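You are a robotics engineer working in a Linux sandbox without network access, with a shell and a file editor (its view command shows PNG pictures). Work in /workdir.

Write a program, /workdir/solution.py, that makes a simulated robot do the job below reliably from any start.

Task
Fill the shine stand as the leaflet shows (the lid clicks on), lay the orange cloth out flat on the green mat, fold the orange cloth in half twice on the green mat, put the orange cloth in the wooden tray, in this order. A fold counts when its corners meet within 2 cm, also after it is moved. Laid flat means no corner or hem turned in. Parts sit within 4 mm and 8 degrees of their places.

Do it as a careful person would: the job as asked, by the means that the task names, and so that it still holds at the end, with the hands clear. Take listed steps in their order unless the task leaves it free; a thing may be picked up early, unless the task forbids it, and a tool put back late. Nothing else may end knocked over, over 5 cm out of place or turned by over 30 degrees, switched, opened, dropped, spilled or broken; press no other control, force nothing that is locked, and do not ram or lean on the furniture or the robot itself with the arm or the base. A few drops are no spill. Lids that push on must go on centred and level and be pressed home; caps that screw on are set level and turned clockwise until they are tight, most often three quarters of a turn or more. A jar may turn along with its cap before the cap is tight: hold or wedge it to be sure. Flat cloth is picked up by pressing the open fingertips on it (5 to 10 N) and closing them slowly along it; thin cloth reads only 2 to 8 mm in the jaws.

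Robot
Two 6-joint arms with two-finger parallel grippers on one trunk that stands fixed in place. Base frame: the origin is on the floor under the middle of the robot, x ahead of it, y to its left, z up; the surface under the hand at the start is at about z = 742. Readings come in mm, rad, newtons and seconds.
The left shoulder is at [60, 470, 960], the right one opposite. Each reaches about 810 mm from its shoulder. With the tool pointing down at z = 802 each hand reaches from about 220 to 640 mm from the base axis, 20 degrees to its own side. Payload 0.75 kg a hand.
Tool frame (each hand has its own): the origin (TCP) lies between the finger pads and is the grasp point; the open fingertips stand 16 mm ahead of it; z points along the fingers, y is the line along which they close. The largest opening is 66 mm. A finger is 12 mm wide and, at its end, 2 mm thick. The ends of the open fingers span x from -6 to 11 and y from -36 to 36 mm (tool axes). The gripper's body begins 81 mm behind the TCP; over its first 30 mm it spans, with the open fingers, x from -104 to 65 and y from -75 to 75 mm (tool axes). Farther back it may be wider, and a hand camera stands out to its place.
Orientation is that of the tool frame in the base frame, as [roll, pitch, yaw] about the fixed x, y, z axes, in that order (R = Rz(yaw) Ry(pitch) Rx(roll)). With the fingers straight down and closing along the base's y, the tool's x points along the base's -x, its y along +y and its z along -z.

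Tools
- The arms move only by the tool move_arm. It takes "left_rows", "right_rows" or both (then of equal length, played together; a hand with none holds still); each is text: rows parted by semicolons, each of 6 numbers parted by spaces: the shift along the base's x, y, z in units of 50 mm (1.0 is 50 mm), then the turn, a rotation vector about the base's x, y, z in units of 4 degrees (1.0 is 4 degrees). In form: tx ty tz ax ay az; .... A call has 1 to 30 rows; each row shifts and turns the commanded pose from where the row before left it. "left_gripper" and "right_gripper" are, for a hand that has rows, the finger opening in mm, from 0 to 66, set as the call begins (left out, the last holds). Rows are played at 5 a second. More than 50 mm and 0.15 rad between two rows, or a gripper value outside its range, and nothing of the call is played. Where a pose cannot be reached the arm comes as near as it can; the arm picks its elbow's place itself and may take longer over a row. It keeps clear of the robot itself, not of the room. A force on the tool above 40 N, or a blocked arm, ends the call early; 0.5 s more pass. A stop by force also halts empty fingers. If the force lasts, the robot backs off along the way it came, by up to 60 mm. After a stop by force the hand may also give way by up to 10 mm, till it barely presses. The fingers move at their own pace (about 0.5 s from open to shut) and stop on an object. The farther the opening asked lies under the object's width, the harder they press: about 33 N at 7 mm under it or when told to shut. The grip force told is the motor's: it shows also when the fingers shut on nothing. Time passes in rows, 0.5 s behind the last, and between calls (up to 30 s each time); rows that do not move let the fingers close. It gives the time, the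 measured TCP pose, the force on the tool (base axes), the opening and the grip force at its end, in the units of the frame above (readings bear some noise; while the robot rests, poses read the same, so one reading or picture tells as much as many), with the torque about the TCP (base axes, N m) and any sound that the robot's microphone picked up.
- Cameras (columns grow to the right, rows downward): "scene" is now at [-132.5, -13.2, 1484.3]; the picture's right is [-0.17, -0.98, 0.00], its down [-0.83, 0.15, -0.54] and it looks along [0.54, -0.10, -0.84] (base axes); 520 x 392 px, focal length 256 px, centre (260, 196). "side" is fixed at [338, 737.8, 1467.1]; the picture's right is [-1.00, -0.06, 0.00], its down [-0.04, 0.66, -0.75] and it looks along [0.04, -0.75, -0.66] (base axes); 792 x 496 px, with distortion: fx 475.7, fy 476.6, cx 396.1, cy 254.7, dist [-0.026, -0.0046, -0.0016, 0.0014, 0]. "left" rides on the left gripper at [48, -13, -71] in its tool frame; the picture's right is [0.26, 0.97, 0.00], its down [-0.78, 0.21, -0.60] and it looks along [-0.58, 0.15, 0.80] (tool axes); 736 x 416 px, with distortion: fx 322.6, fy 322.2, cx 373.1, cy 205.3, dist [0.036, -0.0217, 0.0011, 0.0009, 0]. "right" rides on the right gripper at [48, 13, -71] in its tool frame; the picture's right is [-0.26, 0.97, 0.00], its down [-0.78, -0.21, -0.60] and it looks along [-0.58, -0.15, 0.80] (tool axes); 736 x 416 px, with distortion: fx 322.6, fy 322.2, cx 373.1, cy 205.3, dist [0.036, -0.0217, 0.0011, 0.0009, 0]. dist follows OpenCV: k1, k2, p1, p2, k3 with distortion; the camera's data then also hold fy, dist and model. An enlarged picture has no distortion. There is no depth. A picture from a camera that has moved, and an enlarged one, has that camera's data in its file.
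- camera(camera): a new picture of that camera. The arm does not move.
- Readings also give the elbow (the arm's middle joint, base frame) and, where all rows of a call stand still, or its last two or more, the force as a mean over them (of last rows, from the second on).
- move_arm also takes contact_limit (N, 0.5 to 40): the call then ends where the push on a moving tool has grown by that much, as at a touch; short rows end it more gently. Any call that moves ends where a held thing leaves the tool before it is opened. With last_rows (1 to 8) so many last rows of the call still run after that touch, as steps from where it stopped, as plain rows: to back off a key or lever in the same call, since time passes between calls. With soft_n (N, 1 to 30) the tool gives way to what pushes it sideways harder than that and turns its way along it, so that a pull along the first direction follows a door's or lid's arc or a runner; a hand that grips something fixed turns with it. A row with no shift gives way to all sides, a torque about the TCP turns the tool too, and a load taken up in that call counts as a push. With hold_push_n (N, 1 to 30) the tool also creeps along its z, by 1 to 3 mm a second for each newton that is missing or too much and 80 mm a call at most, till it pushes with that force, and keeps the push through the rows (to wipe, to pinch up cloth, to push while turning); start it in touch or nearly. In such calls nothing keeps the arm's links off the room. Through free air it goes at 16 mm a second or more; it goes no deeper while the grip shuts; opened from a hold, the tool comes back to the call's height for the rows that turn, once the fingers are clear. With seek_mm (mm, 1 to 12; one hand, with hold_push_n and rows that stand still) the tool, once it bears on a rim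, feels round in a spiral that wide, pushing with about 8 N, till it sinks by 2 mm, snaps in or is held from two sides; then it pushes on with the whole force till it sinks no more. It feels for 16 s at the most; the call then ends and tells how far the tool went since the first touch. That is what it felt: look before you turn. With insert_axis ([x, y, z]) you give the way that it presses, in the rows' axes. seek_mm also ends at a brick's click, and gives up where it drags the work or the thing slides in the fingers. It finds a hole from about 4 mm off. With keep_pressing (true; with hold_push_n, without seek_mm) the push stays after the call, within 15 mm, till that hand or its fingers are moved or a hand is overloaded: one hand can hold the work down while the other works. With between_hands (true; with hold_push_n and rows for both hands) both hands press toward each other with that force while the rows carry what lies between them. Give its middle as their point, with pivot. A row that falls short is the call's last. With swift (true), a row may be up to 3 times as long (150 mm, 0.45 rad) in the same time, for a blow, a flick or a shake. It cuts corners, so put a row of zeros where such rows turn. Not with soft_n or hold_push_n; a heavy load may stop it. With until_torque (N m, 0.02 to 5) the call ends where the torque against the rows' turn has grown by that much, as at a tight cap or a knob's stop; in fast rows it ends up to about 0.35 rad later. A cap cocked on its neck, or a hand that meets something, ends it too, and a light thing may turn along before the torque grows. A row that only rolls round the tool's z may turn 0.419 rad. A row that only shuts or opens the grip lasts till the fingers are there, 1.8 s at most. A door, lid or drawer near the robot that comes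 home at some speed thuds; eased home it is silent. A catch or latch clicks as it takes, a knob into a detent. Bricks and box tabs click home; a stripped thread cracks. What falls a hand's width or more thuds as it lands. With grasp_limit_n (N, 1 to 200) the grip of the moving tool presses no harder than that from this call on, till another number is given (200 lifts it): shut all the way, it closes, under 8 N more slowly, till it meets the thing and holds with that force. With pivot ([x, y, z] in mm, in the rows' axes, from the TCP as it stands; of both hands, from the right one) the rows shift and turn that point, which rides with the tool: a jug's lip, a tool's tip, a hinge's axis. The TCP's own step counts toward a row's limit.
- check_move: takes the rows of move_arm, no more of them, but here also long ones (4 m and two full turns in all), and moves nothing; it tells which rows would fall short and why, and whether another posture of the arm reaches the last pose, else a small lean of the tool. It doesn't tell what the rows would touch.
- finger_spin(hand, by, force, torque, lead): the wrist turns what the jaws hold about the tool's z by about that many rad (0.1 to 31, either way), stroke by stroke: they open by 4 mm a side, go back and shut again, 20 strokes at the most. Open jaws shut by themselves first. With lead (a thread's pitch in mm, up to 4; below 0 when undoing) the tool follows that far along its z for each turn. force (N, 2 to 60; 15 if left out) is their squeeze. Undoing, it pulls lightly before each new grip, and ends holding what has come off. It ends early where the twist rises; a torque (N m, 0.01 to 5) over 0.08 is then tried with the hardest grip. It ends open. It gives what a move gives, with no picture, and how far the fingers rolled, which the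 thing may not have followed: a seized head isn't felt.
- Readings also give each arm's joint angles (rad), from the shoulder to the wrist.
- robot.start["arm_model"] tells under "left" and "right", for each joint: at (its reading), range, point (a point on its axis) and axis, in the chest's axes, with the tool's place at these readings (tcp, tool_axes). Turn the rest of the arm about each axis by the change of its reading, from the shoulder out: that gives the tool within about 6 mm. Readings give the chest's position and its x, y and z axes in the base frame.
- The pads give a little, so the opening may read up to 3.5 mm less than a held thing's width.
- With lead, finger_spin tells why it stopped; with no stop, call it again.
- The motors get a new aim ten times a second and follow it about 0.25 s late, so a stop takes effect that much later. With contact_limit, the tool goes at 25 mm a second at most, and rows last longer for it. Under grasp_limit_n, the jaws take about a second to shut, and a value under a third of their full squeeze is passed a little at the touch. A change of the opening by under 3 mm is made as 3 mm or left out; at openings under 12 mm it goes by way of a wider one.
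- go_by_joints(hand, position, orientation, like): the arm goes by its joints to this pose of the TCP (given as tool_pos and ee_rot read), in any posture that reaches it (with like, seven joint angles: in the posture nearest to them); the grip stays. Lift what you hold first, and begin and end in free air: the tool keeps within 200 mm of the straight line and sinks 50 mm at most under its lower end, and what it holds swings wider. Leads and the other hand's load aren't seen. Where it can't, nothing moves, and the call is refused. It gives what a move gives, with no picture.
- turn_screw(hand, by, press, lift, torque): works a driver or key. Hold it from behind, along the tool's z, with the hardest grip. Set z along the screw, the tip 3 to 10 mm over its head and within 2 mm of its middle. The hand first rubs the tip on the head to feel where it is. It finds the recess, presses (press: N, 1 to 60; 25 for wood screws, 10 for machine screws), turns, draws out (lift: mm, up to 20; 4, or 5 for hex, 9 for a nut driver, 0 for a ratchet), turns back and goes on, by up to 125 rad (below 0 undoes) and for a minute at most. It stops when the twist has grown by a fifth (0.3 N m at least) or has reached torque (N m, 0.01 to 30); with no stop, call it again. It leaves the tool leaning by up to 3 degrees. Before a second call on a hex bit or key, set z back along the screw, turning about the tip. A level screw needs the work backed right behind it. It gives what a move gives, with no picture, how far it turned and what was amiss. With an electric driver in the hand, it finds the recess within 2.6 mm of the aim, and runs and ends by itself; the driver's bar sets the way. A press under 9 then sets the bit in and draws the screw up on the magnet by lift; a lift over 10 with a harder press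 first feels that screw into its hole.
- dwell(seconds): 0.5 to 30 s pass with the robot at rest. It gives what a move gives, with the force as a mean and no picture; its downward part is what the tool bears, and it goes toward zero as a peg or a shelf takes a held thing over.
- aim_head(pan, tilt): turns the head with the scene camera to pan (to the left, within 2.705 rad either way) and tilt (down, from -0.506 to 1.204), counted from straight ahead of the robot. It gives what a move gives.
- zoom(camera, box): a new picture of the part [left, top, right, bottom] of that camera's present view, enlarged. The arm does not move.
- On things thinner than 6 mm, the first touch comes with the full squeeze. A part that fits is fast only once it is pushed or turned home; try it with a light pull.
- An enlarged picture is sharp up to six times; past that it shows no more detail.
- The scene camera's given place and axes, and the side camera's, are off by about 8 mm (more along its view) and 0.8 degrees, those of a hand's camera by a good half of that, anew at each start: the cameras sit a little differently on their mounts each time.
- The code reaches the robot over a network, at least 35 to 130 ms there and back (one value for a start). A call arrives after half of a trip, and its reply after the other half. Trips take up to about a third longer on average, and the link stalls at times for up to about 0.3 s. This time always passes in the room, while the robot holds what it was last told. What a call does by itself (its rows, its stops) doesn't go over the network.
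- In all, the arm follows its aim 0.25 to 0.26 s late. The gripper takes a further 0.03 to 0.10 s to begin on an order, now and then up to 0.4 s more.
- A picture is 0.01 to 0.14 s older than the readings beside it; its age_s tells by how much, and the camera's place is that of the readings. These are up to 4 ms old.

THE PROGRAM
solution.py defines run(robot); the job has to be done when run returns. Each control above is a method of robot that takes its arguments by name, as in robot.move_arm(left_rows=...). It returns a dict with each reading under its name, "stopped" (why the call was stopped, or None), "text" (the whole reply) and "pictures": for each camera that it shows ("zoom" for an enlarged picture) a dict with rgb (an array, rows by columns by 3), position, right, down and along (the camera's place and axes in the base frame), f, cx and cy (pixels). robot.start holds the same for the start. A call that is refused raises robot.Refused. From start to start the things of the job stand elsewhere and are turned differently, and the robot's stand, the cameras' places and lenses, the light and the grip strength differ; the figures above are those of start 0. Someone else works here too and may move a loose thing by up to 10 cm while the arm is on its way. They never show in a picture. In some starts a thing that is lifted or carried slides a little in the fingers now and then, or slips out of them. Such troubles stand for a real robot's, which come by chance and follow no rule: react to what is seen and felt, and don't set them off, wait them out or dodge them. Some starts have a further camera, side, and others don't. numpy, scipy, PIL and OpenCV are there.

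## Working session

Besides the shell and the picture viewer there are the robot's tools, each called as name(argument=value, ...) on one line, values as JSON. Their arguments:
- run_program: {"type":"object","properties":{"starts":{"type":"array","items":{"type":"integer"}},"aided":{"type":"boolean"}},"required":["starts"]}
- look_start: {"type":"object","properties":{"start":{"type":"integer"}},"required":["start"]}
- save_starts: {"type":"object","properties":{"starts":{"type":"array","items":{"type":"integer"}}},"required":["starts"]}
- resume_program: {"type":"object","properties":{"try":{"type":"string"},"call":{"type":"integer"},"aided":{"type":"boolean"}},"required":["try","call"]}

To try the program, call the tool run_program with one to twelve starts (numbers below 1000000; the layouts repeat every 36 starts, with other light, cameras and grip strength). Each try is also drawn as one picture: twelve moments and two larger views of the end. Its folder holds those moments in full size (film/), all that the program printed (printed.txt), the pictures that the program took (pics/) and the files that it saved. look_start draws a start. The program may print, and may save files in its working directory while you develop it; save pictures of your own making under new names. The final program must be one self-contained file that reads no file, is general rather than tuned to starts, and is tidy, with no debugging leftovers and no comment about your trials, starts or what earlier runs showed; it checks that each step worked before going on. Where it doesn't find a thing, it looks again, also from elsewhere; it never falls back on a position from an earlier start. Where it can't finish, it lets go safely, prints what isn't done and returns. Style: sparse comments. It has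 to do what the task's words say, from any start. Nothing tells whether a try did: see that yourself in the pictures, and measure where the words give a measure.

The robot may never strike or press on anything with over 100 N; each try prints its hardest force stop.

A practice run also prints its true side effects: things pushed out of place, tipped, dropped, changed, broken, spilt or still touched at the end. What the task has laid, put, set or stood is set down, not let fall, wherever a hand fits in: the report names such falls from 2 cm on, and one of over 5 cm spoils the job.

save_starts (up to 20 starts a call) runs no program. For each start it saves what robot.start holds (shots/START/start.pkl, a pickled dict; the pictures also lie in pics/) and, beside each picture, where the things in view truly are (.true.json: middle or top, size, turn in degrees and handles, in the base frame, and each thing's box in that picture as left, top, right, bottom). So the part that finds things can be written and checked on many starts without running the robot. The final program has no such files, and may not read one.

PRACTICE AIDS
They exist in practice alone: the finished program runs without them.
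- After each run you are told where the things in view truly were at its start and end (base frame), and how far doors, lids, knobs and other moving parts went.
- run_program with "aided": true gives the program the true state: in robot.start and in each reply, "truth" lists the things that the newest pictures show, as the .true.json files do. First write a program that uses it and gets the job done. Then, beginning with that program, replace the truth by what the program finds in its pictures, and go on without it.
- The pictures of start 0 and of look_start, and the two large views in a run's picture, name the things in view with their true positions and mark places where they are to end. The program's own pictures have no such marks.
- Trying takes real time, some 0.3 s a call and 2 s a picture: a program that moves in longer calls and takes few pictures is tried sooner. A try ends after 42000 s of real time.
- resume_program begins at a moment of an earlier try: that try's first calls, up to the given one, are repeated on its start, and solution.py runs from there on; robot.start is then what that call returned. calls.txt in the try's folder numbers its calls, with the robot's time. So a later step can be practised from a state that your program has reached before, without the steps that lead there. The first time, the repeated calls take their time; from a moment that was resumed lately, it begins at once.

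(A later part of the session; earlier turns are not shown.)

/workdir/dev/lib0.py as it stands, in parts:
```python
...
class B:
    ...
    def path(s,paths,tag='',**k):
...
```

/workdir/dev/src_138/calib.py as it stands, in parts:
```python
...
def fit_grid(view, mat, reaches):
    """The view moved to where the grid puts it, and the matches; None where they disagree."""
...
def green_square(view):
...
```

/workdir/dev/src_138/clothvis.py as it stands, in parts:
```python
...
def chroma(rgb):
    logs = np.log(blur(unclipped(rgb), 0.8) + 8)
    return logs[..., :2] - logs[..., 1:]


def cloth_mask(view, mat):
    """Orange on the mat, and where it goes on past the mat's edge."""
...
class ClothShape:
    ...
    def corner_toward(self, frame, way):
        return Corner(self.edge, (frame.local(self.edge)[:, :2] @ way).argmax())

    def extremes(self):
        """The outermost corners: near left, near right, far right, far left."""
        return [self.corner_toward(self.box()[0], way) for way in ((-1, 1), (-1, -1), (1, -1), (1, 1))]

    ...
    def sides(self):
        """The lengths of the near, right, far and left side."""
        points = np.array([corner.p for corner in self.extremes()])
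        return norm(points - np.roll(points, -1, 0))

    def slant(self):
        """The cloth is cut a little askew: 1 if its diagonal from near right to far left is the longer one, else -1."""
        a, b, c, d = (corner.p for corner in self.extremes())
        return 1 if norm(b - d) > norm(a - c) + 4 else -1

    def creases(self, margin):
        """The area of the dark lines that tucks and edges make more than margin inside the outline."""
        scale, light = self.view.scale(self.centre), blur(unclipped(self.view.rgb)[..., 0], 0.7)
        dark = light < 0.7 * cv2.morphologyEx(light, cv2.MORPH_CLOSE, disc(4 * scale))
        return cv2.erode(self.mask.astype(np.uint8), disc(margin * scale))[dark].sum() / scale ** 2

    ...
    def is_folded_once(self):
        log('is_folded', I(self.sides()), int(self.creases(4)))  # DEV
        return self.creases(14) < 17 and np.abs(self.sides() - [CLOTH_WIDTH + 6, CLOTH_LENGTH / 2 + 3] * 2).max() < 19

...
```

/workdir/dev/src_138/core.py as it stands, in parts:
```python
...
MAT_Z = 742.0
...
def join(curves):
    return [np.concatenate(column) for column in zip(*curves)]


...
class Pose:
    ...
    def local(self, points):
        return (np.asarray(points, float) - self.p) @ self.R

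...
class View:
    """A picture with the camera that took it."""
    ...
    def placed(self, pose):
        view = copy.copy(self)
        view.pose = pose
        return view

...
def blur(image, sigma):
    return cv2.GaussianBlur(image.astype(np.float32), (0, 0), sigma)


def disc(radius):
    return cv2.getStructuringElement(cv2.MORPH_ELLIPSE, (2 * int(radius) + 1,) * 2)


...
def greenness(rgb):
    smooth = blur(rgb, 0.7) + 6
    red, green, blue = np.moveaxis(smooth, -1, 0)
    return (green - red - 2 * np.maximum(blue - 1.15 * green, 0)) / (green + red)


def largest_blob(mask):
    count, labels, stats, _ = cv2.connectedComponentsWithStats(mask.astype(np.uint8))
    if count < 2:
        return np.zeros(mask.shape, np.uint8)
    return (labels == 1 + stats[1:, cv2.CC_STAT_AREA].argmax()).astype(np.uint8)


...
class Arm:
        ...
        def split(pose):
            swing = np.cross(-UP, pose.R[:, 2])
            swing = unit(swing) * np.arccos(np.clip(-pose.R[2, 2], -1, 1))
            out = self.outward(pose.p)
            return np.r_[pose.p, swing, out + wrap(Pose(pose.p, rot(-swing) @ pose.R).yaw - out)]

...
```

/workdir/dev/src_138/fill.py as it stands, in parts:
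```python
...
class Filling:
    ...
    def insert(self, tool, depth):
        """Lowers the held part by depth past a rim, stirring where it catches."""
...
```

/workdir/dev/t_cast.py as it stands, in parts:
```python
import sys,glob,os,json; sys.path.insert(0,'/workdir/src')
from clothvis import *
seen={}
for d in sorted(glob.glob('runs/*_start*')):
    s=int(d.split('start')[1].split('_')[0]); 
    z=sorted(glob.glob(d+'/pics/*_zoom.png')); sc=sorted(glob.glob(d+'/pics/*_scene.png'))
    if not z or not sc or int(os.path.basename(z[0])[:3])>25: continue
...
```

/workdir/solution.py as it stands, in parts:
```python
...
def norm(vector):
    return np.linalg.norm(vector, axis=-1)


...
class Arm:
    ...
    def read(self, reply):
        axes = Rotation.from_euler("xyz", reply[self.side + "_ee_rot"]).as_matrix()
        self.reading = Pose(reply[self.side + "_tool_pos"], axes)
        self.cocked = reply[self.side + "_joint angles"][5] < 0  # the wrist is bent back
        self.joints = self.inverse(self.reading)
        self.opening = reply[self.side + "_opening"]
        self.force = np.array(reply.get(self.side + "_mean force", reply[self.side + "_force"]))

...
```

```bash
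cd /workdir && cat > dev/t_cast2.py <<'E'
import sys,glob,os,json; sys.path.insert(0,'/workdir/src')
from clothvis import *
seen={}
for d in sorted(glob.glob('runs/*_start*')):
    s=int(d.split('start')[1].split('_')[0])
    for cam in ('left','right','side'):
        z=sorted(glob.glob(d+'/pics/*_%s.png'%cam))
        z=[p for p in z if int(os.path.basename(p)[:3])<40]
        if len(z)>=(1 if cam=='side' else 2): seen[s,cam]=z[:3]
rows=[]
for (s,cam),z in seen.items():
    best=None
    for p in z:
        rgb=cv2.imread(p)[...,::-1]; g=greenness(rgb); m=cv2.erode(largest_blob(g>0.08),disc(2))>0
        if best is None or m.sum()>best[0]: best=(m.sum(),rgb,m)
    n,rgb,m=best
    if n<500: print('few',s,cam,n); continue
    rows.append([s,('left','right','side').index(cam),*np.median(chroma(rgb)[m],0),*np.median(rgb[m],0)])
R=np.array(rows); np.set_printoptions(precision=2,suppress=True,linewidth=200); print(len(R), R[:,2:4].mean(0), R[:,2:4].std(0))
for k in (2,3):
    o=R[np.argsort(R[:,k])]; print(o[:5]); print(o[-5:])
E
python3 dev/t_cast2.py; grep -n "rgb\|chroma\|greenness" src/things.py src/fill.py src/calib.py src/cloth.py | grep -v "# DEV" | cut -c1-190
```

```text
800 [-0.5  0.2] [0.04 0.04]
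[[941.     2.    -0.65   0.14  66.   135.   115.  ]
 [  5.     2.    -0.62   0.13  69.   135.   118.  ]
 [925.     1.    -0.62   0.11  82.   158.   142.  ]
 [989.     1.    -0.61   0.14  84.   160.   139.  ]
 [182.     0.    -0.61   0.1   66.   128.   115.  ]]
[[912.     0.    -0.4    0.28  91.   140.   103.  ]
 [660.     2.    -0.39   0.28  69.   105.    77.  ]
 [972.     0.    -0.38   0.32  54.    82.    57.  ]
 [995.     0.    -0.34   0.33  89.   128.    90.  ]
 [936.     2.    -0.34   0.36  88.   126.    86.  ]]
[[182.     0.    -0.61   0.1   66.   128.   115.  ]
 [839.     0.    -0.59   0.1   76.   142.   128.  ]
 [925.     1.    -0.62   0.11  82.   158.   142.  ]
 [  3.     2.    -0.56   0.11  68.   124.   111.  ]
 [ 44.     0.    -0.56   0.11  78.   145.   128.  ]]
[[926.     2.    -0.43   0.31  77.   124.    89.  ]
 [972.     0.    -0.38   0.32  54.    82.    57.  ]
 [721.     1.    -0.42   0.33  74.   118.    82.  ]
 [995.     0.    -0.34   0.33  89.   128.    90.  ]
 [936.     2.    -0.34   0.36  88.   126.    86.  ]]
src/things.py:24:def log_colours(rgb):
src/things.py:25:    return np.log(blur(rgb, 0.7) + 8)
src/things.py:67:    colours = [log_colours(view.rgb) for view in views]
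src/things.py:95:    logs = log_colours(view.rgb)
src/things.py:199:        colours.append(np.log(sample(blur(view.rgb, 1.2), pixels) + 30))
src/calib.py:25:    green = cv2.morphologyEx((greenness(view.rgb) > 0.12).astype(np.uint8), cv2.MORPH_CLOSE, disc(2))
src/calib.py:26:    light = np.log(view.rgb[..., :2].sum(2, dtype=np.float32) + 10)
src/calib.py:50:    mask = largest_blob(cv2.morphologyEx((greenness(view.rgb) > 0.17).astype(np.uint8), cv2.MORPH_CLOSE, disc(2)))
src/calib.py:75:            slopes = -np.gradient(profiles(greenness(view.rgb), pixels, normals, offsets), axis=1)
src/calib.py:92:        small = cv2.resize(view.rgb, None, fx=0.125, fy=0.125, interpolation=cv2.INTER_AREA)
src/calib.py:99:            patches.append((q, view.rays(pixels)[near] @ view.pose.R, greenness(small)[rows, columns][near]))
src/calib.py:111:        reference = blur(greenness(head.rgb), width * head.scale(mat.p))
src/calib.py:123:    mask = np.zeros(view.rgb.shape[:2], np.uint8)
src/calib.py:153:    brightness = blur(np.percentile([view.rgb.max(2) for view in views], 70, axis=0), 0.7)
```

```bash
cd /workdir && cat src/things.py; sed -n 125,228p src/calib.py
```

```text
from core import *
from calib import *

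# ---------------------------------------------------------------- rigid things

# Weights on the logarithms of red, green and blue that tell a piece from what is round it.
DARK, LIGHT, BLUE, YELLOW, RED = np.array([[-0.2, -0.3, -0.3], [0, 0.2, 0.7], [-0.6, 0, 0.6], [0.4, 0.3, -0.7],
                                           [0.8, -1.1, 0.3]])
ANY_EDGE = np.zeros(3)


def lathe(*rings, at=(0, 0)):
    """Points on circles, each given as (radius, height)."""
    return np.concatenate([circle(at_height(at, z), radius, 48)[0] for radius, z in rings])


def slab(half_x, half_y, low, high, rounding=0.0, at=(0, 0)):
    ball = lathe(*[(np.cos(a), np.sin(a)) for a in np.linspace(-1.5, 1.5, 9)])[::3] if rounding else np.zeros((1, 3))
    corners = [(at[0] + x * (half_x - rounding), at[1] + y * (half_y - rounding), z)
               for x in (-1, 1) for y in (-1, 1) for z in (low + rounding, high - rounding)]
    return np.concatenate([corner + rounding * ball for corner in corners])


def log_colours(rgb):
    return np.log(blur(rgb, 0.7) + 8)


def silhouette(view, pose, pieces):
    """Points, pixels, outward normals and tints along the outlines of convex pieces, the top one first."""
    found, hulls = [], []
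    for points, tint in pieces if pose.local(view.pose.p)[2] > 0 else pieces[::-1]:
        pixels = view.project(pose.apply(points)).astype(np.float32)
        ring = cv2.convexHull(pixels, clockwise=True, returnPoints=False)[:, 0]
        ring = np.r_[ring, ring[0]]
        run = np.r_[0, np.cumsum(norm(np.diff(points[ring], axis=0)))]
        stops = np.linspace(0, run[-1], int(np.clip(run[-1] / 3, 16, 90)), endpoint=False) + 0.1
        spots, ahead = (np.stack([np.interp(stops + shift, run, column) for column in points[ring].T], -1)
                        for shift in (0, 0.2))
        at, normals = view.across(pose.apply(spots), (ahead - spots) @ pose.R.T)
        keep = view.inside(at, 3) & (sample(view.hidden, at[None])[0] == 0)
        for hull in hulls:
            keep &= [cv2.pointPolygonTest(hull, (float(x), float(y)), True) < -1 for x, y in at]
        hulls.append(pixels[ring])
        found.append((spots[keep], at[keep], normals[keep], np.tile(tint, (keep.sum(), 1))))
    return join(found)


def match_edges(view, colours, pose, pieces, reach):
    """Finds the pieces' outlines within reach mm; also tells how many points were sought."""
    points, pixels, normals, tints = silhouette(view, pose, pieces)
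    if len(points) == 0:
        return (points, pixels, normals), 0
    span = np.ceil(max(reach * view.scale(pose.apply(points)).mean(), 2))
    offsets = np.arange(-span, span + 0.1, 0.5)
    changes = -np.gradient(profiles(colours, pixels, normals, offsets, (-1, 0, 1)), axis=1)
    unsigned = 0.55 * np.minimum(norm(changes), 0.1 + 0.1 * norm(changes))
    slopes = np.where(tints.any(1)[:, None], (changes * tints[:, None]).sum(2), unsigned)
    shift, height = peaks(slopes * (1 - 0.5 * (offsets / span) ** 2), offsets)
    keep = height > 0.018
    return (points[keep], (pixels + shift[:, None] * normals)[keep], normals[keep]), len(points)


def fit_pose(views, pieces, pose, spread, reaches=(6, 3, 1.5, 0.8), pivot=Pose([0, 0, 0])):
    """The pose that fits the pictures best, and the share of the outline that is seen there.

    spread tells how far the pose may shift along, and turn about, the axes of pivot, a frame on the thing."""
    colours = [log_colours(view.rgb) for view in views]
    free = np.diag(np.array(spread, float))[np.flatnonzero(spread)]
    x, support = np.zeros(len(free)), 0.0

    def place(x):
        return pose @ pivot @ Pose([0, 0, 0]).moved(x @ free) @ pivot.inverse()

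    def errors(x):
        moved = place(x)
        return np.concatenate([misfit(view, moved.apply(points), pixels, normals)
                               for view, (points, pixels, normals) in zip(views, matches)])

    for reach in reaches:
        matches, sought = zip(*[match_edges(*pair, place(x), pieces, reach) for pair in zip(views, colours)])
        if len(errors(x)) < 14:
            return pose, 0.0
        slack = max(0.5, reach * views[0].scale(pose.apply(pivot.p)) / 4)
        x = solve(lambda x: np.r_[errors(x), x * 0.5], x, np.full(len(x), 0.1), loss="cauchy", f_scale=slack).x
        support = (np.abs(errors(x)) < 2 * slack).sum() / max(sum(sought), 30)
    return place(x), support


def level_grid(centre, half, z):
    return np.stack(np.mgrid[-half[0]:half[0]:2.0, -half[1]:half[1]:2.0, 0:1], -1)[:, :, 0] + at_height(centre, z)


def shades(view):
    """Red over green, green over blue and brightness, each against the table's wood."""
    logs = log_colours(view.rgb)
    image = np.dstack([logs[..., :2] - logs[..., 1:], logs[..., 1]])
    wood = (np.abs(image[..., :2] - [0.16, 0.4]) < [0.14, 0.2]).all(2) & (view.hidden == 0)
    return image - np.float32(np.median(image[wood], 0) if wood.mean() > 0.05 else [0.15, 0.35, 4.9])


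class Patch:
    """A level cut through a thing, and its shade with the leeway of that."""

    def __init__(self, z, half, radius, shade, leeway):
        self.z, self.half, self.radius, self.shade, self.leeway = z, half, radius, shade, leeway

    def scores(self, view, image, grid, yaws):
        pixels = view.project(grid + self.z * UP)
        like = np.exp(-0.5 * norm((image - self.shade) / self.leeway) ** 2) * (view.hidden == 0)
        plan = sample(like, pixels) * view.inside(pixels)
        size = int(norm(self.half) + self.radius + 10) // 2
        window = 2.0 * np.stack(np.mgrid[-size:size + 1, -size:size + 1], -1)
        scores = []
        for yaw in yaws:
            distance = box_distance(window @ rot_z(yaw)[:2, :2], self.half, self.radius)
            inside, border = distance < 0, (distance > 3) & (distance < 10)
            scores.append(cv2.filter2D(plan, -1, inside / inside.sum() - 0.7 * border / border.sum()))
        return np.maximum(scores, 0)


class Kind:
    """What a thing looks like; its own frame lies in the middle of its foot."""

    def __init__(self, name, half, radius, height, pieces, patches, period=0, enough=0.55, body=None):
        self.name, self.half, self.radius, self.height = name, np.array(half, float), radius, height
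        self.pieces, self.patches, self.period, self.enough = pieces, patches, np.radians(period), enough
        self.body = body or pieces  # the pieces that it is known by from any side

    def refine(self, views, pose):
        reaches = (24, 12, 6, 3, 1.5, 0.8)[0 if self.half.min() > 100 else 2:]
        return fit_pose(views, self.pieces, pose, [6, 6, 0, 0, 0, 0.08 if self.period else 0], reaches)

    def search(self, view, centre, half, foot=TABLE_Z):
        """The likeliest pose of the thing, standing within half of centre, and its support."""
        grid = level_grid(centre, half, foot)
        yaws = np.radians(np.arange(0, 180, 6)) if self.period else [0.0]
        image = shades(view)
        scores = np.prod([patch.scores(view, image, grid, yaws) for patch in self.patches], 0)
        scores **= 1 / len(self.patches)
        top = scores.max(0)
        cells = np.argwhere((top == ndimage.maximum_filter(top, 11)) & (top > max(0.15, 0.5 * top.max())))
        fits = [self.refine([view], Pose(grid[i, j], rot_z(yaws[scores[:, i, j].argmax()] + turn)))
                for i, j in sorted(cells, key=lambda cell: -top[tuple(cell)])[:4]
                for turn in np.arange(0, max(self.period - 0.1, 0.1), np.pi / 2)]
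        return max(fits, key=lambda fit: fit[1], default=(None, 0.0))


TIN = Kind("wax tin", (0, 0), 26, 29,
           [(lathe((23.05, 29)), DARK)],
           [Patch(29, (0, 0), 22, (0.07, -0.18, -0.8), (0.08, 0.07, 0.35))], enough=0.62,
           body=[(lathe((23.05, 29)), DARK), (lathe((25, 29), (25, 21), (26, 21), (26, 0)), ANY_EDGE)])
LID = Kind("tin lid", (0, 0), 27, 10,
           [(lathe((18.5, 10)), BLUE), (lathe((21.3, 10)), YELLOW), (lathe((27, 9), (27, 5)), BLUE)],
           [Patch(9, (0, 0), 26, (-0.56, -0.92, -0.6), (0.2, 0.2, 0.35))],
           body=[(lathe((18.5, 10)), BLUE), (lathe((21.3, 10)), YELLOW), (lathe((27, 9), (27, 0)), BLUE),
                 (lathe((24.8, 0)), DARK)])
BRUSH = Kind("brush", (52, 14), 3, 30,
             [(slab(54.7, 16.75, 12.5, 30.2, 4), RED)],
             [Patch(24, (51, 13), 3, (0.56, -0.18, -0.65), (0.2, 0.14, 0.5))], period=180,
             body=[(slab(54.7, 16.75, 14, 30.2, 4), RED), (slab(50.3, 12.4, 1, 14), DARK - 0.3 * RED)])
BOTTLE = Kind("bottle", (0, 0), 16, 70,
              [(lathe((9.6, 69.7), (9.6, 56.3)), DARK), (lathe((9.6, 56.3), (16, 48.3), (16, 31)), LIGHT),
               (lathe((16, 31), (16, 22.5)), DARK), (lathe((16, 22.5), (16, 0)), BLUE)],
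              [Patch(64, (0, 0), 10, (-0.14, -0.32, -1.1), (0.1, 0.12, 0.6)),
               Patch(28, (0, 0), 13, (-0.13, -0.27, 0.3), (0.08, 0.1, 0.35))])
DAUBER = Kind("dauber", (0, 0), 13, 106,
              [(lathe((12.8, 104.3), (11, 88.3)), DARK), (lathe((11.4, 88.3), (11.4, 80)), YELLOW),
               (lathe((5.5, 80), (5.5, 2), (4, 0)), YELLOW)],
              [Patch(98, (0, 0), 13, (-0.02, -0.22, -0.9), (0.08, 0.09, 0.55)),
               Patch(12, (18, 18), 1, (-0.33, -0.42, -0.5), (0.12, 0.12, 0.5))], enough=0.48,
              body=[(lathe((12.8, 104.3), (11, 88.3)), DARK), (lathe((11.4, 88.3), (11.4, 80)), ANY_EDGE),
                    (lathe((5.5, 80), (5.5, 2), (4, 0)), ANY_EDGE)])

STAND_TOP, BUSH_TOP = 18.0, 38.0
TIN_POCKET, BOTTLE_POCKET, SLOT, BUSH = (-24.4, 50.1), (-24.4, -45.0), (35.6, 25.0), (35.5, -66.3)
STAND = Kind("shine stand", (65, 90), 0, STAND_TOP,
             [(lathe((5.6, BUSH_TOP), at=BUSH), DARK), (lathe((12, BUSH_TOP), (12, STAND_TOP), at=BUSH), YELLOW),
              (lathe((26.9, STAND_TOP), at=TIN_POCKET), DARK), (lathe((16.8, STAND_TOP), at=BOTTLE_POCKET), DARK),
              (slab(15.1, 52.1, STAND_TOP, STAND_TOP, at=SLOT), DARK)]
             + [(lathe((3.6, STAND_TOP), (2.5, STAND_TOP + 1), at=(56.3 * x, 81.2 * y)), BLUE)
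                for x in (-1, 1) for y in (-1, 1)] + [(slab(65, 90, 0, STAND_TOP), YELLOW)],
             [Patch(14, (65, 90), 0, (0.12, 0.16, 0), (0.06, 0.08, 0.5))], period=360)
TRAY = Kind("wooden tray", (128, 114), 0, 26,
            [(slab(127, 113, 0, 25.5, 2), 0.5 * DARK + RED)],
            [Patch(16, (128, 114), 0, (0.2, 0, -0.6), (0.1, 0.12, 0.45))], period=180)


def bare(view):
    """Where a picture shows the table, the stand or the mat."""
    red, yellow, light = np.moveaxis(shades(view), -1, 0)
    return ((yellow > -0.1) & (red - yellow < 0.3) & (light > -0.6)) | ((yellow > -0.5) & (red < -0.4))


def changed_spots(before, after, grid):
    """The points of the largest patch of grid that looks different in two pictures from one place."""
    colours, seen = [], True
    for view in before, after:
        pixels = view.project(grid)
        colours.append(np.log(sample(blur(view.rgb, 1.2), pixels) + 30))
        seen = seen & view.inside(pixels) & (sample(view.hidden, pixels) == 0)
    change = colours[1] - colours[0]
    change -= np.median(change[seen], 0)
    changed = np.uint8(seen & (change.std(2) + 0.05 * norm(change) > 0.037))
    return grid[largest_blob(cv2.morphologyEx(changed, cv2.MORPH_CLOSE, disc(2))) > 0]


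def find_plate(view, centre, half):
    """The blue plate of the next job, as a pose and half sides; None if it is not in view."""
    grid = level_grid(centre, half, TABLE_Z + 6)
    pixels = view.project(grid)
    blue = (norm((sample(shades(view), pixels)[..., :2] - [-0.45, -0.66])) < 0.17) & view.inside(pixels)
    blue = cv2.morphologyEx(blue.astype(np.uint8), cv2.MORPH_OPEN, disc(2))
    if blue.sum() < 1500:
        return None
    middle, size, angle = cv2.minAreaRect(grid[largest_blob(blue) > 0][:, :2].astype(np.float32))
    return Pose(at_height(middle, TABLE_Z), rot_z(np.radians(angle))), np.array(size) / 2
        tip, inner, outer = view.project((np.array([edge[:2] for edge in FINGER_EDGES]) + [0, opening / 2 - 33, 0])
                                         * [1, side, 1])
        tip = tip + 0.2 * (tip - tip[::-1])
        wedge = [outer[1] + 9 * (outer[0] - outer[1]), *tip, inner[0] + 9 * (inner[1] - inner[0])]
        cv2.fillPoly(mask, [np.int32(wedge)], 1)
    return cv2.dilate(mask, disc(5))


def hand_view(rig, arm):
    view = View(rig.robot.camera(camera=arm.side)["pictures"][arm.side]).placed(arm.mount(arm.calibration))
    view.hidden = finger_mask(view, arm.opening)
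    return view.placed(arm.camera(arm.joints, arm.calibration))


def look_from_hand(rig, arm, point, turn=0.0, distance=190.0):
    """A picture from the empty hand with point in the clear space beyond the fingertips."""
    yaw = arm.outward(point) + turn
    pose = arm.easy_tool(point + distance * UP, yaw)
    for _ in range(4):
        camera = pose @ arm.mount(arm.calibration)
        pose = arm.easy_tool(pose.p + point - camera.apply(distance * unit([0, -0.25, 1])), yaw)
        pose = arm.easy_tool(at_height(pose.p, max(pose.p[2], TABLE_Z + 145)), yaw)
    rig.move({arm: [pose]}, grip=66, rest=3)
    return hand_view(rig, arm)


def fit_fingers(arm, views):
    """Places the camera on its mount by the outline of the fingers, which are dark in all views."""
    brightness = blur(np.percentile([view.rgb.max(2) for view in views], 70, axis=0), 0.7)
    dark, light = np.percentile(brightness, [20, 70])
    points, tangents = finger_edges(arm.opening)
    for reach, ceiling in ((45, 0.4), (12, 0.6), (3, 2)):
        pixels, normals = views[0].placed(arm.mount(arm.calibration)).across(points, tangents)
        offsets = np.arange(-reach, reach + 0.1, 0.5)
        levels = np.minimum((profiles(brightness, pixels, normals, offsets) - dark) / (light - dark), ceiling)
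        shift, height = peaks(np.gradient(levels, axis=1), offsets)
        keep = (height > 0.025) & views[0].inside(pixels, 3)
        found = points[keep], (pixels + shift[:, None] * normals)[keep], normals[keep]
        arm.calibration = solve(lambda x: np.r_[misfit(views[0].placed(arm.mount(x)), *found), x / CALIBRATION_SPREAD],
                                arm.calibration, CALIBRATION_SPREAD / 10).x
    return found


def fit_arm(arm, shots, head, mat):
    """Fits the arm's calibration to its (joints, view) shots; tells whether they bear it out."""
    lens = shots[0][1]

    def errors(x):
        return [misfit(lens.placed(arm.camera(q, x)), *found) for q, found in grids]

    def residuals(x):
        return np.concatenate([error * 8 / np.sqrt(len(error)) for error in errors(x)]
                              + [x / CALIBRATION_SPREAD * 0.5, misfit(lens.placed(arm.mount(x)), *fingers)])

    arm.calibration = np.zeros(15)
    fingers = fit_fingers(arm, [view for _, view in shots])
    align_by_colour(arm, shots, fingers, head, mat)
    for reaches in ((9, 5, 2, 1), (3, 1)):
        fits = [(q, fit_grid(view.placed(arm.camera(q, arm.calibration)), mat, reaches)) for q, view in shots]
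        grids = [(q, fit[1]) for q, fit in fits if fit]
        start = arm.calibration
        while len(grids) >= 3:
            arm.calibration = solve(residuals, start, CALIBRATION_SPREAD / 10).x
            misfits = [np.median(np.abs(error)) for error in errors(arm.calibration)]
            if max(misfits) < 0.9:
                break
            del grids[np.argmax(misfits)]
    log(arm.side, len(shots), len(grids), np.round([np.median(np.abs(e)) for e in errors(arm.calibration)], 2).tolist(), (arm.calibration / CALIBRATION_SPREAD).round(1).tolist(), len(fingers[0]), np.median(np.abs(misfit(lens.placed(arm.mount(arm.calibration)), *fingers))).round(2))  # DEV
    return len(grids) >= 5 and len(fingers[0]) > 45 and np.abs(arm.calibration / CALIBRATION_SPREAD).max() < 5


def calibrate_hands(rig, mat):
    """Learns where each hand and its camera truly are from pictures of the mat's grid."""
    # Place from the mat's middle, turn and lean in degrees.
    stations = {rig.left: [(-150, 240, 170, -50, 0), (-60, 230, 150, -95, 10), (50, 260, 160, -140, 10),
                           (20, 330, 190, -90, 0), (-190, 330, 180, -70, 15), (-200, 170, 150, 0, -5),
                           (-170, 150, 150, -50, 25), (-100, 200, 190, -70, 5), (-20, 240, 170, -110, 15),
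                           (-180, 220, 170, -30, 10), (-40, 200, 140, -150, 10), (-120, 260, 150, -80, -10)],
                rig.right: [(-150, -160, 170, 30, 0), (-20, -190, 130, 90, 0), (100, -160, 140, 130, 20),
                            (-110, -60, 150, 70, 25), (-200, -20, 150, -20, 0), (-200, -170, 130, -10, 15),
                            (-170, -220, 110, 50, -5), (-100, -220, 190, 60, 5), (20, -210, 170, 100, 15),
                            (-180, -140, 170, 20, 10), (-40, -200, 140, 150, 10), (-120, -260, 150, 80, -10)]}
    shots = {arm: [] for arm in rig.arms}
    pending = list(rig.arms)
    for index in range(len(stations[rig.left])):
        rig.move({arm: [arm.easy_tool(mat.p + stations[arm][index][:3], *np.radians(stations[arm][index][3:]))]
                  for arm in pending}, grip=66, rest=3)
        for arm in pending:
            shots[arm].append((arm.joints, hand_view(rig, arm)))
        if index in (6, 9, 11):
            pending = [arm for arm in pending if not fit_arm(arm, shots[arm], rig.head, mat)]
        if not pending:
            return
    raise Trouble("the %s hand could not be calibrated" % pending[0].side)


def recentre(rig, mat):
    """Shifts the frame, which came from the head camera, so that the shoulders are in their places."""
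    shift = -at_height(np.mean([arm.calibration[12:] for arm in rig.arms], 0), 0)
    rig.head = rig.head.placed(rig.head.pose.shifted(shift))
    for arm in rig.arms:
        arm.calibration[12:] += shift
        arm.aim = arm.aim.shifted(shift)
    return mat.shifted(shift)
```

```bash
cd /workdir && for r in 098 099 100 101 102 103 104 105 106 107 108 113 114 118 119 123 129 130 138 139 140; do for d in runs/${r}_start*; do [ -f $d/printed.txt ] && if grep -q "Laying\|Trying\|Stopped" $d/printed.txt; then echo "$d: $(tr '\n' '|' < $d/printed.txt | cut -c1-260)"; fi; done; done; grep -h "^gaps" runs/*/log.txt | tail -60 | tr '\n' ' '
```

```text
runs/098_start32: Stopped: the brush is out of reach. Not done: fill the shine stand; lay the cloth flat and fold it twice; put the cloth in the tray.|
runs/100_start140: Trying again: the cloth did not turn|The job is done.|
runs/100_start156: Laying the cloth out again: a move was cut short|The job is done.|
runs/100_start176: Laying the cloth out again: the corners of the first fold do not meet|Laying the cloth out again: the cloth does not lie flat|Trying again: both layers came up|Trying again: the pinch missed|Trying again: the pinch missed|Trying again: the pinch missed|Laying 
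runs/100_start212: Laying the cloth out again: the corners of the first fold do not meet|Laying the cloth out again: the cloth does not lie flat|Laying the cloth out again: the cloth does not lie flat|The job is done.|
runs/100_start32: Trying again: the cloth did not turn|The job is done.|
runs/100_start48: Laying the cloth out again: the corners of the first fold do not meet|Laying the cloth out again: the cloth does not lie flat|Laying the cloth out again: something is in the way of the left hand|Laying the cloth out again: something is in the way of the left h
runs/101_start444: Stopped: the dauber was not found. Not done: fill the shine stand; lay the cloth flat and fold it twice; put the cloth in the tray.|
runs/101_start588: Laying the cloth out again: the cloth does not lie flat|Laying the cloth out again: the cloth does not lie flat|The job is done.|
runs/102_start464: Trying again: only the very hem was caught|Laying the cloth out again: the cloth does not lie flat|The job is done.|
runs/102_start696: Stopped: the bottle was not found. Not done: fill the shine stand; lay the cloth flat and fold it twice; put the cloth in the tray.|
runs/104_start788: Trying again: the cloth did not turn|
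runs/107_start837: Stopped: the dauber was not found. Not done: fill the shine stand; lay the cloth flat and fold it twice; put the cloth in the tray.|
runs/114_start873: Stopped: the wax tin was not found. Not done: fill the shine stand; lay the cloth flat and fold it twice; put the cloth in the tray.|
runs/114_start876: Laying the cloth out again: the corners did not come up together|The job is done.|
runs/114_start877: Trying again: the pinch missed|The job is done.|
runs/119_start912: Trying again: only the very hem was caught|Trying again: only the very hem was caught|Laying the cloth out again: the cloth does not lie flat|Laying the cloth out again: the cloth does not lie flat|Laying the cloth out again: the corners did not come up togeth
runs/119_start923: Trying again: only the very hem was caught|The job is done.|
runs/123_start935: Stopped: the tin lid is out of reach. Not done: fill the shine stand; lay the cloth flat and fold it twice; put the cloth in the tray.|
runs/130_start952: Laying the cloth out again: the cloth does not lie flat|Laying the cloth out again: the cloth does not lie flat|Laying the cloth out again: the cloth does not lie flat|Laying the cloth out again: the cloth does not lie flat|Trying again: the pinch missed|Layin
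runs/139_start972: Trying again: the cloth was moved|Trying again: the cloth was moved|Trying again: the cloth was moved|Laying the cloth out again: the cloth was moved|Trying again: the cloth was moved|Trying again: the cloth was moved|Trying again: the cloth was moved|Laying t
runs/139_start981: Laying the cloth out again: the corners of the first fold do not meet|Trying again: both layers came up|Trying again: the pinch missed|Trying again: both layers came up|Laying the cloth out again: both layers came up|Trying again: both layers came up|Laying th
gaps 1 [[-13,1],[0,-13]] gaps 1 [[-8,2],[1,-11]] gaps 1 [[-6,1],[-1,-10]] gaps 1 [[-3,2],[3,-13]] gaps 1 [[-4,1],[0,-12]] gaps 1 [[-10,1],[0,-11]] gaps 1 [[-5,1],[-6,-2]] gaps 1 [[-9,1],[-4,-9]] gaps 1 [[-4,1],[7,-16]] gaps 1 [[-6,1],[-4,-7]] gaps 1 [[-6,1],[3,-11]] gaps 1 [[-7,1],[-5,-9]] gaps 1 [[-7,2],[3,-11]] gaps 1 [[-21,2],[-13,-4]] gaps 1 [[-4,1],[-2,-13]] gaps 1 [[-3,0],[1,-12]] gaps 1 [[-10,0],[-8,-11]] gaps 1 [[-4,2],[-1,-11]] gaps 1 [[-7,1],[-1,-11]] gaps 1 [[-5,1],[-8,-7]] gaps 1 [[-6,1],[0,-10]] gaps 1 [[-11,2],[-7,-8]] gaps 1 [[-7,2],[-1,-11]] gaps 1 [[-7,1],[6,-17]] gaps 1 [[-5,1],[2,0]] gaps 1 [[-5,1],[9,-16]] gaps 1 [[-11,2],[2,-10]] gaps 1 [[-6,1],[9,-17]] gaps 1 [[-3,1],[2,-12]] gaps 1 [[-4,1],[6,-15]] gaps 1 [[-7,1],[2,-13]] gaps 1 [[-5,2],[-1,-11]] gaps 1 [[-5,1],[6,-15]] gaps 1 [[-5,1],[2,-12]] gaps 1 [[-5,1],[0,-11]] gaps 1 [[-3,1],[14,-18]] gaps 1 [[-6,1],[7,-14]] gaps 1 [[-7,0],[4,-14]] gaps 1 [[-3,0],[-7,-7]] gaps 1 [[-6,1],[5,-12]] gaps 1 [[-6,1],[2,-13]] gaps 1 [[-3,1],[6,-16]] gaps 1 [[-6,2],[0,-13]] gaps 1 [[-9,0],[-5,-13]] gaps 1 [[-5,1],[-3,-12]] gaps 1 [[-9,1],[5,-14]] gaps 1 [[-9,1],[2,-12]] gaps 1 [[-14,2],[-14,-2]] gaps 1 [[-6,1],[14,-16]] gaps 1 [[-6,1],[6,-15]] gaps 1 [[-7,1],[3,-13]]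 gaps 1 [[-7,1],[7,-15]] gaps 1 [[-8,1],[2,-15]] gaps 1 [[-6,1],[-5,-9]] gaps 1 [[-6,1],[2,2]] gaps 1 [[-6,1],[6,-15]] gaps 1 [[-4,1],[2,-15]] gaps 1 [[-3,2],[2,-13]] gaps 1 [[-5,0],[5,-13]] gaps 1 [[-4,0],[4,-15]] 
```

```bash
cd /workdir && cat > dev/t_cast3.py <<'E'
import sys,glob,os,json; sys.path.insert(0,'/workdir/src')
from clothvis import *
np.set_printoptions(precision=2,suppress=True,linewidth=200)
for d in ('runs/139_start972','runs/140_start995','runs/138_start960'):
  for cam in ('scene','zoom','left','right'):
    out=[]
    for p in sorted(glob.glob(d+'/pics/*_%s.png'%cam)):
        rgb=cv2.imread(p)[...,::-1]; g=blur(greenness(rgb),2); top=np.percentile(g,99.5); m=g>top-0.05
        out.append('%s:%.2f/%.2f'%(os.path.basename(p)[:3],*np.median(chroma(rgb)[m],0)))
    print(d,cam,' '.join(out[:9]+out[9::6]))
E
python3 dev/t_cast3.py; cat dev/stub_spread.py; cat dev/rep.py | head -50
```

```text
runs/139_start972 scene 000:-0.76/0.10 006:-0.75/0.10
runs/139_start972 zoom 007:-0.76/0.10 034:-0.75/0.10 035:-0.75/0.10 040:-0.75/0.10 041:-0.75/0.10 052:-0.75/0.10 053:-0.75/0.10 072:-0.29/-0.09 084:-0.35/-0.10 085:-0.75/0.10 141:-0.75/0.10 204:-0.76/0.11 240:-0.76/0.10 270:-0.76/0.10 302:-0.76/0.10 331:-0.76/0.10 360:-0.76/0.10 387:-0.76/0.10 415:-0.76/0.10
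runs/139_start972 left 000:-0.36/0.32 009:-0.37/0.32 013:-0.38/0.32 016:-0.37/0.32 020:-0.37/0.32 023:-0.37/0.32 027:-0.38/0.31 030:-0.37/0.32 037:-0.37/0.32 043:-0.37/0.32 071:-0.37/0.32 127:-0.37/0.32 158:-0.35/0.32
runs/139_start972 right 000:-0.51/0.25 010:-0.51/0.25 014:-0.52/0.25 017:-0.50/0.25 021:-0.51/0.25 024:-0.51/0.25 028:-0.52/0.25 031:-0.51/0.25
runs/140_start995 scene 000:-0.53/0.20 006:-0.53/0.20
runs/140_start995 zoom 007:-0.53/0.20 034:-0.52/0.20 035:-0.52/0.20 042:-0.52/0.20 054:-0.12/-0.00 057:-0.02/0.01 065:-0.52/0.20 084:-0.12/-0.00 099:-0.13/-0.00 100:-0.52/0.20 166:-0.52/0.20 213:-0.53/0.20 260:-0.53/0.20 304:-0.54/0.19 338:-0.53/0.20 376:-0.53/0.20
runs/140_start995 left 000:-0.34/0.33 009:-0.34/0.32 013:-0.34/0.33 016:-0.34/0.33 020:-0.34/0.33 023:-0.34/0.32 027:-0.35/0.32 030:-0.34/0.33 037:-0.34/0.33 040:-0.35/0.33 070:-0.35/0.33 130:-0.33/0.34 168:-0.33/0.33 313:-0.34/0.34
runs/140_start995 right 000:-0.55/0.18 010:-0.56/0.18 014:-0.55/0.18 017:-0.55/0.18 021:-0.55/0.18 024:-0.55/0.18 028:-0.55/0.18 031:-0.55/0.18 312:-0.56/0.19
runs/138_start960 scene 000:-0.57/0.14 006:-0.56/0.15
runs/138_start960 zoom 007:-0.57/0.15 034:-0.56/0.15 035:-0.56/0.15 042:-0.56/0.15 058:-0.57/0.15 076:-0.16/-0.05 080:-0.16/-0.06 083:-0.16/-0.05 087:-0.15/-0.05 099:-0.17/-0.05 157:-0.55/0.14 206:-0.57/0.16 247:-0.57/0.15 295:-0.58/0.14 338:-0.57/0.15 368:-0.57/0.14
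runs/138_start960 left 000:-0.54/0.16 009:-0.54/0.15 013:-0.54/0.16 016:-0.54/0.16 020:-0.54/0.16 023:-0.53/0.16 027:-0.55/0.15 030:-0.54/0.15 037:-0.54/0.16 040:-0.55/0.17 075:-0.01/0.03 111:-0.55/0.17 169:-0.53/0.16
runs/138_start960 right 000:-0.53/0.15 010:-0.54/0.15 014:-0.53/0.15 017:-0.53/0.15 021:-0.53/0.15 024:-0.54/0.15 028:-0.53/0.15 031:-0.53/0.15 310:-0.51/0.18
import sys; sys.path.insert(0,'/workdir/src')
from main import *
def run(robot):
    robot=Proxy(robot); rig=Rig(robot)
    try:
        mat=get_ready(rig); TM.append(np.array(robot.truth['green mat']['top'])); side_init(rig)
        f=Folding(rig,mat); s=f.see(); checkpoint(rig,mat,'ready')
        for k in range(2):
            s=f.attempt(f.spread,s); c=true_corners(f); cv2.imwrite('v_s%d.png'%k,s.view.rgb[...,::-1])
            log('SPREAD',I(mat.local(c)),I(norm(c-np.roll(c,-1,0))),rig.robot.truth['orange cloth']['lies_open'],'seen',I(s.sides()),I([q.kink for q in s.extremes()]),int(s.creases(4)))
            try: s=f.attempt(f.flatten,s); log('FLAT ok',I(s.sides()))
            except Mishap as e: log('FLAT no',e); s=f.see()
    except Trouble as e: log('TROUBLE',e)
    away(rig); rig.robot.aim_head(pan=-2.6,tilt=-.4)
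"compact report of a run: NL-FL (and NR-FR) by stage"
import glob,re,sys,numpy as np
J=lambda v:','.join(map(str,v))
for d in sorted(glob.glob('/workdir/runs/%s_*'%sys.argv[1]),key=lambda d:int(d.split('start')[-1])):
    out=[]
    for l in open(d+'/log.txt'):
        w=l.split(); m=re.search(r'\[\[.*?\]\]',l); c=m and np.array(eval(m.group(0)))
        if l.startswith('RESULT flat'): out.append('%s'%w[2])
        elif l.startswith('NOTE flat'): out.append('z%d e%d'%(c[:,2].max(),np.abs(c[:,:2]).max()))
        elif l.startswith('RESULT f1'): out.append('F1 %s (%s|%s)'%(w[5],J(c[0]),J(c[1])))
        elif l.startswith(('NOTE turn','TR up')): out.append('%s %s'%(w[1],J((c[3]-c[0])[:2]))+(' S%s%s'%(w[-2],w[-1]) if w[1]=='up' else ''))
        elif l.startswith('TR drift'): out.append('drift %s %s'%(w[2],w[3]))
        elif l.startswith('TR held'): out.append('held %s %s %s'%(w[2],J((c[0]-c[1])[::2]),w[-1]))
        elif l.startswith('RESULT f2'): out.append('F2 %s (%s)'%(w[5],'|'.join(J(p[:2]) for p in c)))
        elif l.startswith(('TR r2','TR s2')): s2=c; out.append('jaw %s'%w[-1][:-1])
        elif l.startswith('RESULT stow'): out.append('END %s dy %s'%(w[5],J(((c-c[0])-(s2-s2[0]))[1:,1])))
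        elif l.startswith(('TROUBLE','STOP','REFUSED','SAY','DONE')) or l.startswith('TEXT') and 'close' not in l and 'heard' not in l: out.append('!'+l.strip()[:70])
    st=[int(l.split()[-1]) for l in open(d+'/log.txt') if l.startswith('TEXT close')]; out.append('stand %d'%min(st+[99]))
    print(d.split('start')[-1]+':',*out,sep='  ')
```

```bash
cd /workdir && cat dev/stub_peek.py; cat > dev/t_981.py <<'E'
import sys,glob,os,json; sys.path.insert(0,'/workdir/src')
from clothvis import *
def load(p):
    j=json.load(open(p[:-4]+'.json')); j['rgb']=cv2.imread(p)[...,::-1].copy(); return View(j)
d='runs/139_start981/pics/'
v=load(d+'007_zoom.png'); mat=green_square(v); print(mat.p,mat.yaw)
head=fit_grid(v,mat,(8,5,2))[0].pose
S={}
for n,h in (('209',2),('223',2),('231',4),('233',2)):
    v=load(d+n+'_zoom.png').placed(head); s=S[n]=ClothShape(v,cloth_mask(v,mat),MAT_Z+h)
    print(n,I(mat.local([c.p for c in s.extremes()])[:,:2]),I(s.sides()),s.slant(),int(s.creases(14)))
ends=[S['223'].corner_toward(mat,(-1,side)).p for side in (1,-1)]
print(I(np.subtract([c.p for c in S['231'].extremes()[:2]],ends)@mat.R), S['231'].is_folded_once())
E
python3 dev/t_981.py; grep -h -A3 "^gaps 1 \[\[-[0-9]*,[0-9]\],\[\(1[0-9]\|9\)," runs/1[0-3]*/log.txt | grep "gaps\|RESULT f1\|NOTE fold1" | head -40
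```

```text
import numpy as np, cv2
def run(robot):
    s=robot.start
    print([s[k] for k in('left_tool_pos','right_tool_pos','left_ee_rot','right_ee_rot','left_opening','right_opening')])
    for k in range(3):
        r=robot.camera(camera='scene')
        print([t['own_corners'] for t in r['truth'] if t['name']=='orange cloth'])
        robot.dwell(seconds=.5)
    try: robot.camera(camera='side')
    except Exception as e: print(e)
    robot.aim_head(pan=-2.6,tilt=-.4)
[522.2 -91.  742. ] 0.008103609085623464
209 [[-209,145],[-206,-156],[144,-137],[146,151]] [300,350,288,354] 1 0
223 [[-201,195],[-195,-96],[56,-128],[76,189]] [290,253,318,277] -1 0
231 [[-206,196],[-179,-112],[-20,-111],[-28,190]] [309,158,301,178] -1 0
233 [[-204,195],[-178,-113],[-19,-112],[-27,190]] [309,158,301,177] -1 0
[[-5,1,0],[17,-16,0]] False
gaps 1 [[-5,1],[9,-16]]
NOTE fold1 FL,FR,NR,NL [[-199,205,1],[-199,-89,1],[-191,-100,3],[-197,196,3]] seen 
RESULT f1 xy 14 3d 14 [[1, -9, 2], [7, -11, 2]]
gaps 1 [[-6,1],[9,-17]]
NOTE fold1 FL,FR,NR,NL [[-198,209,1],[-192,-84,1],[-186,-94,1],[-192,200,3]] seen 
RESULT f1 xy 12 3d 12 [[6, -8, 2], [6, -9, 0]]
gaps 1 [[-3,1],[14,-18]]
NOTE fold1 FL,FR,NR,NL [[-200,193,1],[-195,-98,1],[-187,-111,3],[-198,186,3]] seen 
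RESULT f1 xy 15 3d 15 [[2, -6, 2], [8, -12, 2]]
gaps 1 [[-6,1],[14,-16]]
NOTE fold1 FL,FR,NR,NL [[-195,201,1],[-192,-91,1],[-183,-103,3],[-189,193,3]] seen 
RESULT f1 xy 15 3d 15 [[5, -8, 2], [8, -12, 2]]
```

```bash
cd /workdir && cat > dev/t_gaps.py <<'E'
import glob,re,numpy as np
rows=[]
for f in sorted(glob.glob('runs/1[0-3]*_start*/log.txt')+glob.glob('runs/09[5-9]_start*/log.txt')):
    L=open(f).read().split('\n')
    for i,l in enumerate(L):
        if l.startswith('gaps'):
            g=np.array(eval(l.split()[2])); sl=int(l.split()[1]); sides=None; true=None; end=None; rej=False
            for m in L[i+1:]:
                if m.startswith('gaps'): break
                if m.startswith('is_folded ') and sides is None: sides=eval(m.split()[1]); cr=int(m.split()[2])
                if m.startswith(('NOTE fold1','NOTE bad1')) and true is None:
                    c=np.array(eval(m.split()[3])); true=(c[3]-c[0],c[2]-c[1]); rej='bad1' in m
                if m.startswith('RESULT stow'): end=int(m.split()[5])
            if true is not None: rows.append((np.linalg.norm(g[1]),f.split('/')[1],sl,g.tolist(),sides,true[0].tolist(),true[1].tolist(),round(max(map(np.linalg.norm,true))),end,'REJ' if rej else ''))
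print(len(rows))
for r in sorted(rows)[-22:]: print('%.0f'%r[0],*r[1:])
print('rejected')
for r in rows:
    if r[-1]: print('%.0f'%r[0],*r[1:])
print('true large')
for r in sorted(rows,key=lambda r:r[7])[-12:]: print('%.0f'%r[0],*r[1:])
E
python3 dev/t_gaps.py; cp dev/stub_peek.py solution.py
```

```text
101
15 129_start944 1 [[-4, 1], [2, -15]] [306, 177, 304, 177] [6, -7, 2] [3, -11, 1] 11 15 
15 100_start176 1 [[-17, 4], [-13, 8]] None [18, -5, 3] [-16, 5, 0] 19 None REJ
16 095_start43 1 [[-4, 0], [4, -15]] [305, 174, 302, 177] [8, -8, 2] [4, -10, 1] 11 16 
16 129_start947 1 [[-4, 0], [4, -15]] [306, 175, 302, 176] [5, -7, 2] [5, -10, 1] 11 12 
16 118_start901 1 [[-6, 1], [7, -14]] [307, 174, 302, 177] [8, -7, 2] [6, -10, 1] 12 16 
16 104_start735 1 [[-4, 1], [6, -15]] [307, 171, 300, 176] [1, -7, 2] [4, -10, 0] 11 12 
16 104_start768 1 [[-5, 1], [6, -15]] [307, 174, 303, 178] [6, -7, 2] [4, -9, 2] 10 14 
16 129_start937 1 [[-6, 1], [6, -15]] [309, 173, 300, 178] [7, -6, 2] [7, -8, 1] 11 15 
16 129_start943 1 [[-6, 1], [6, -15]] [307, 176, 302, 176] [8, -8, 2] [4, -9, 1] 11 13 
17 096_start6 1 [[-3, 0], [7, -15]] [307, 169, 300, 177] [-1, -10, 1] [6, -11, 1] 13 11 
17 129_start939 1 [[-7, 1], [7, -15]] [306, 174, 302, 175] [4, -7, 2] [6, -9, 1] 11 14 
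17 095_start48 1 [[-2, 1], [5, -16]] [307, 174, 302, 179] [0, -9, 2] [3, -10, 1] 10 14 
17 096_start15 1 [[-6, 1], [8, -15]] [307, 173, 301, 177] [5, -7, 2] [6, -8, 1] 10 16 
17 118_start906 1 [[-3, 1], [6, -16]] [306, 168, 300, 176] [3, -8, 2] [6, -12, 1] 13 13 
17 100_start120 1 [[-6, 1], [7, -16]] [309, 172, 302, 178] [6, -7, 2] [5, -9, 1] 10 16 
17 102_start452 1 [[-4, 1], [7, -16]] [308, 170, 301, 178] [3, -10, 2] [6, -11, 1] 13 9 
18 104_start720 1 [[-7, 1], [6, -17]] [307, 177, 302, 177] [5, -8, 2] [3, -13, 0] 13 12 
18 104_start723 1 [[-5, 1], [9, -16]] [308, 168, 301, 176] [2, -9, 2] [8, -11, 2] 14 16 
19 104_start728 1 [[-6, 1], [9, -17]] [308, 172, 303, 178] [6, -9, 2] [6, -10, 0] 12 11 
21 129_start936 1 [[-6, 1], [14, -16]] [306, 164, 301, 176] [6, -8, 2] [9, -12, 2] 15 16 
23 118_start900 1 [[-3, 1], [14, -18]] [307, 163, 302, 175] [2, -7, 2] [8, -13, 2] 15 15 
28 096_start3 1 [[-15, 1], [13, -25]] None [3, -12, 3] [1, -16, 4] 17 None REJ
rejected
28 096_start3 1 [[-15, 1], [13, -25]] None [3, -12, 3] [1, -16, 4] 17 None REJ
15 100_start176 1 [[-17, 4], [-13, 8]] None [18, -5, 3] [-16, 5, 0] 19 None REJ
14 100_start212 1 [[-7, 0], [-12, -8]] None [4, -3, 2] [-9, -6, 0] 11 None REJ
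10 100_start48 1 [[-10, 1], [-10, -3]] [296, 184, 305, 169] [21, -5, 2] [-13, 0, 0] 22 None REJ
true large
3 129_start942 1 [[-6, 1], [2, 2]] [290, 176, 301, 176] [4, -9, 2] [10, -10, 2] 14 14 
14 102_start493 1 [[-21, 2], [-13, -4]] [299, 183, 304, 185] [-8, -4, 4] [-15, -3, -1] 15 24 
23 118_start900 1 [[-3, 1], [14, -18]] [307, 163, 302, 175] [2, -7, 2] [8, -13, 2] 15 15 
21 129_start936 1 [[-6, 1], [14, -16]] [306, 164, 301, 176] [6, -8, 2] [9, -12, 2] 15 16 
5 100_start156 1 [[-13, 2], [-2, -5]] [298, 185, 301, 178] [15, -6, 2] [-9, -3, 0] 16 17 
14 101_start248 1 [[-10, 0], [-13, -6]] [297, 185, 303, 175] [9, -5, 2] [-16, -4, 0] 16 18 
28 096_start3 1 [[-15, 1], [13, -25]] None [3, -12, 3] [1, -16, 4] 17 None REJ
2 104_start721 1 [[-5, 1], [2, 0]] [291, 176, 301, 177] [6, -10, 2] [13, -11, 2] 17 14 
14 122_start464 1 [[-14, 2], [-14, -2]] [296, 191, 304, 180] [14, -6, 9] [-15, -3, 0] 18 19 
15 100_start176 1 [[-17, 4], [-13, 8]] None [18, -5, 3] [-16, 5, 0] 19 None REJ
10 100_start48 1 [[-10, 1], [-10, -3]] [296, 184, 305, 169] [21, -5, 2] [-13, 0, 0] 22 None REJ
5 100_start212 -1 [[-16, 1], [5, 1]] [295, 169, 304, 184] [23, 1, -1] [-10, -10, 14] 23 18 
```

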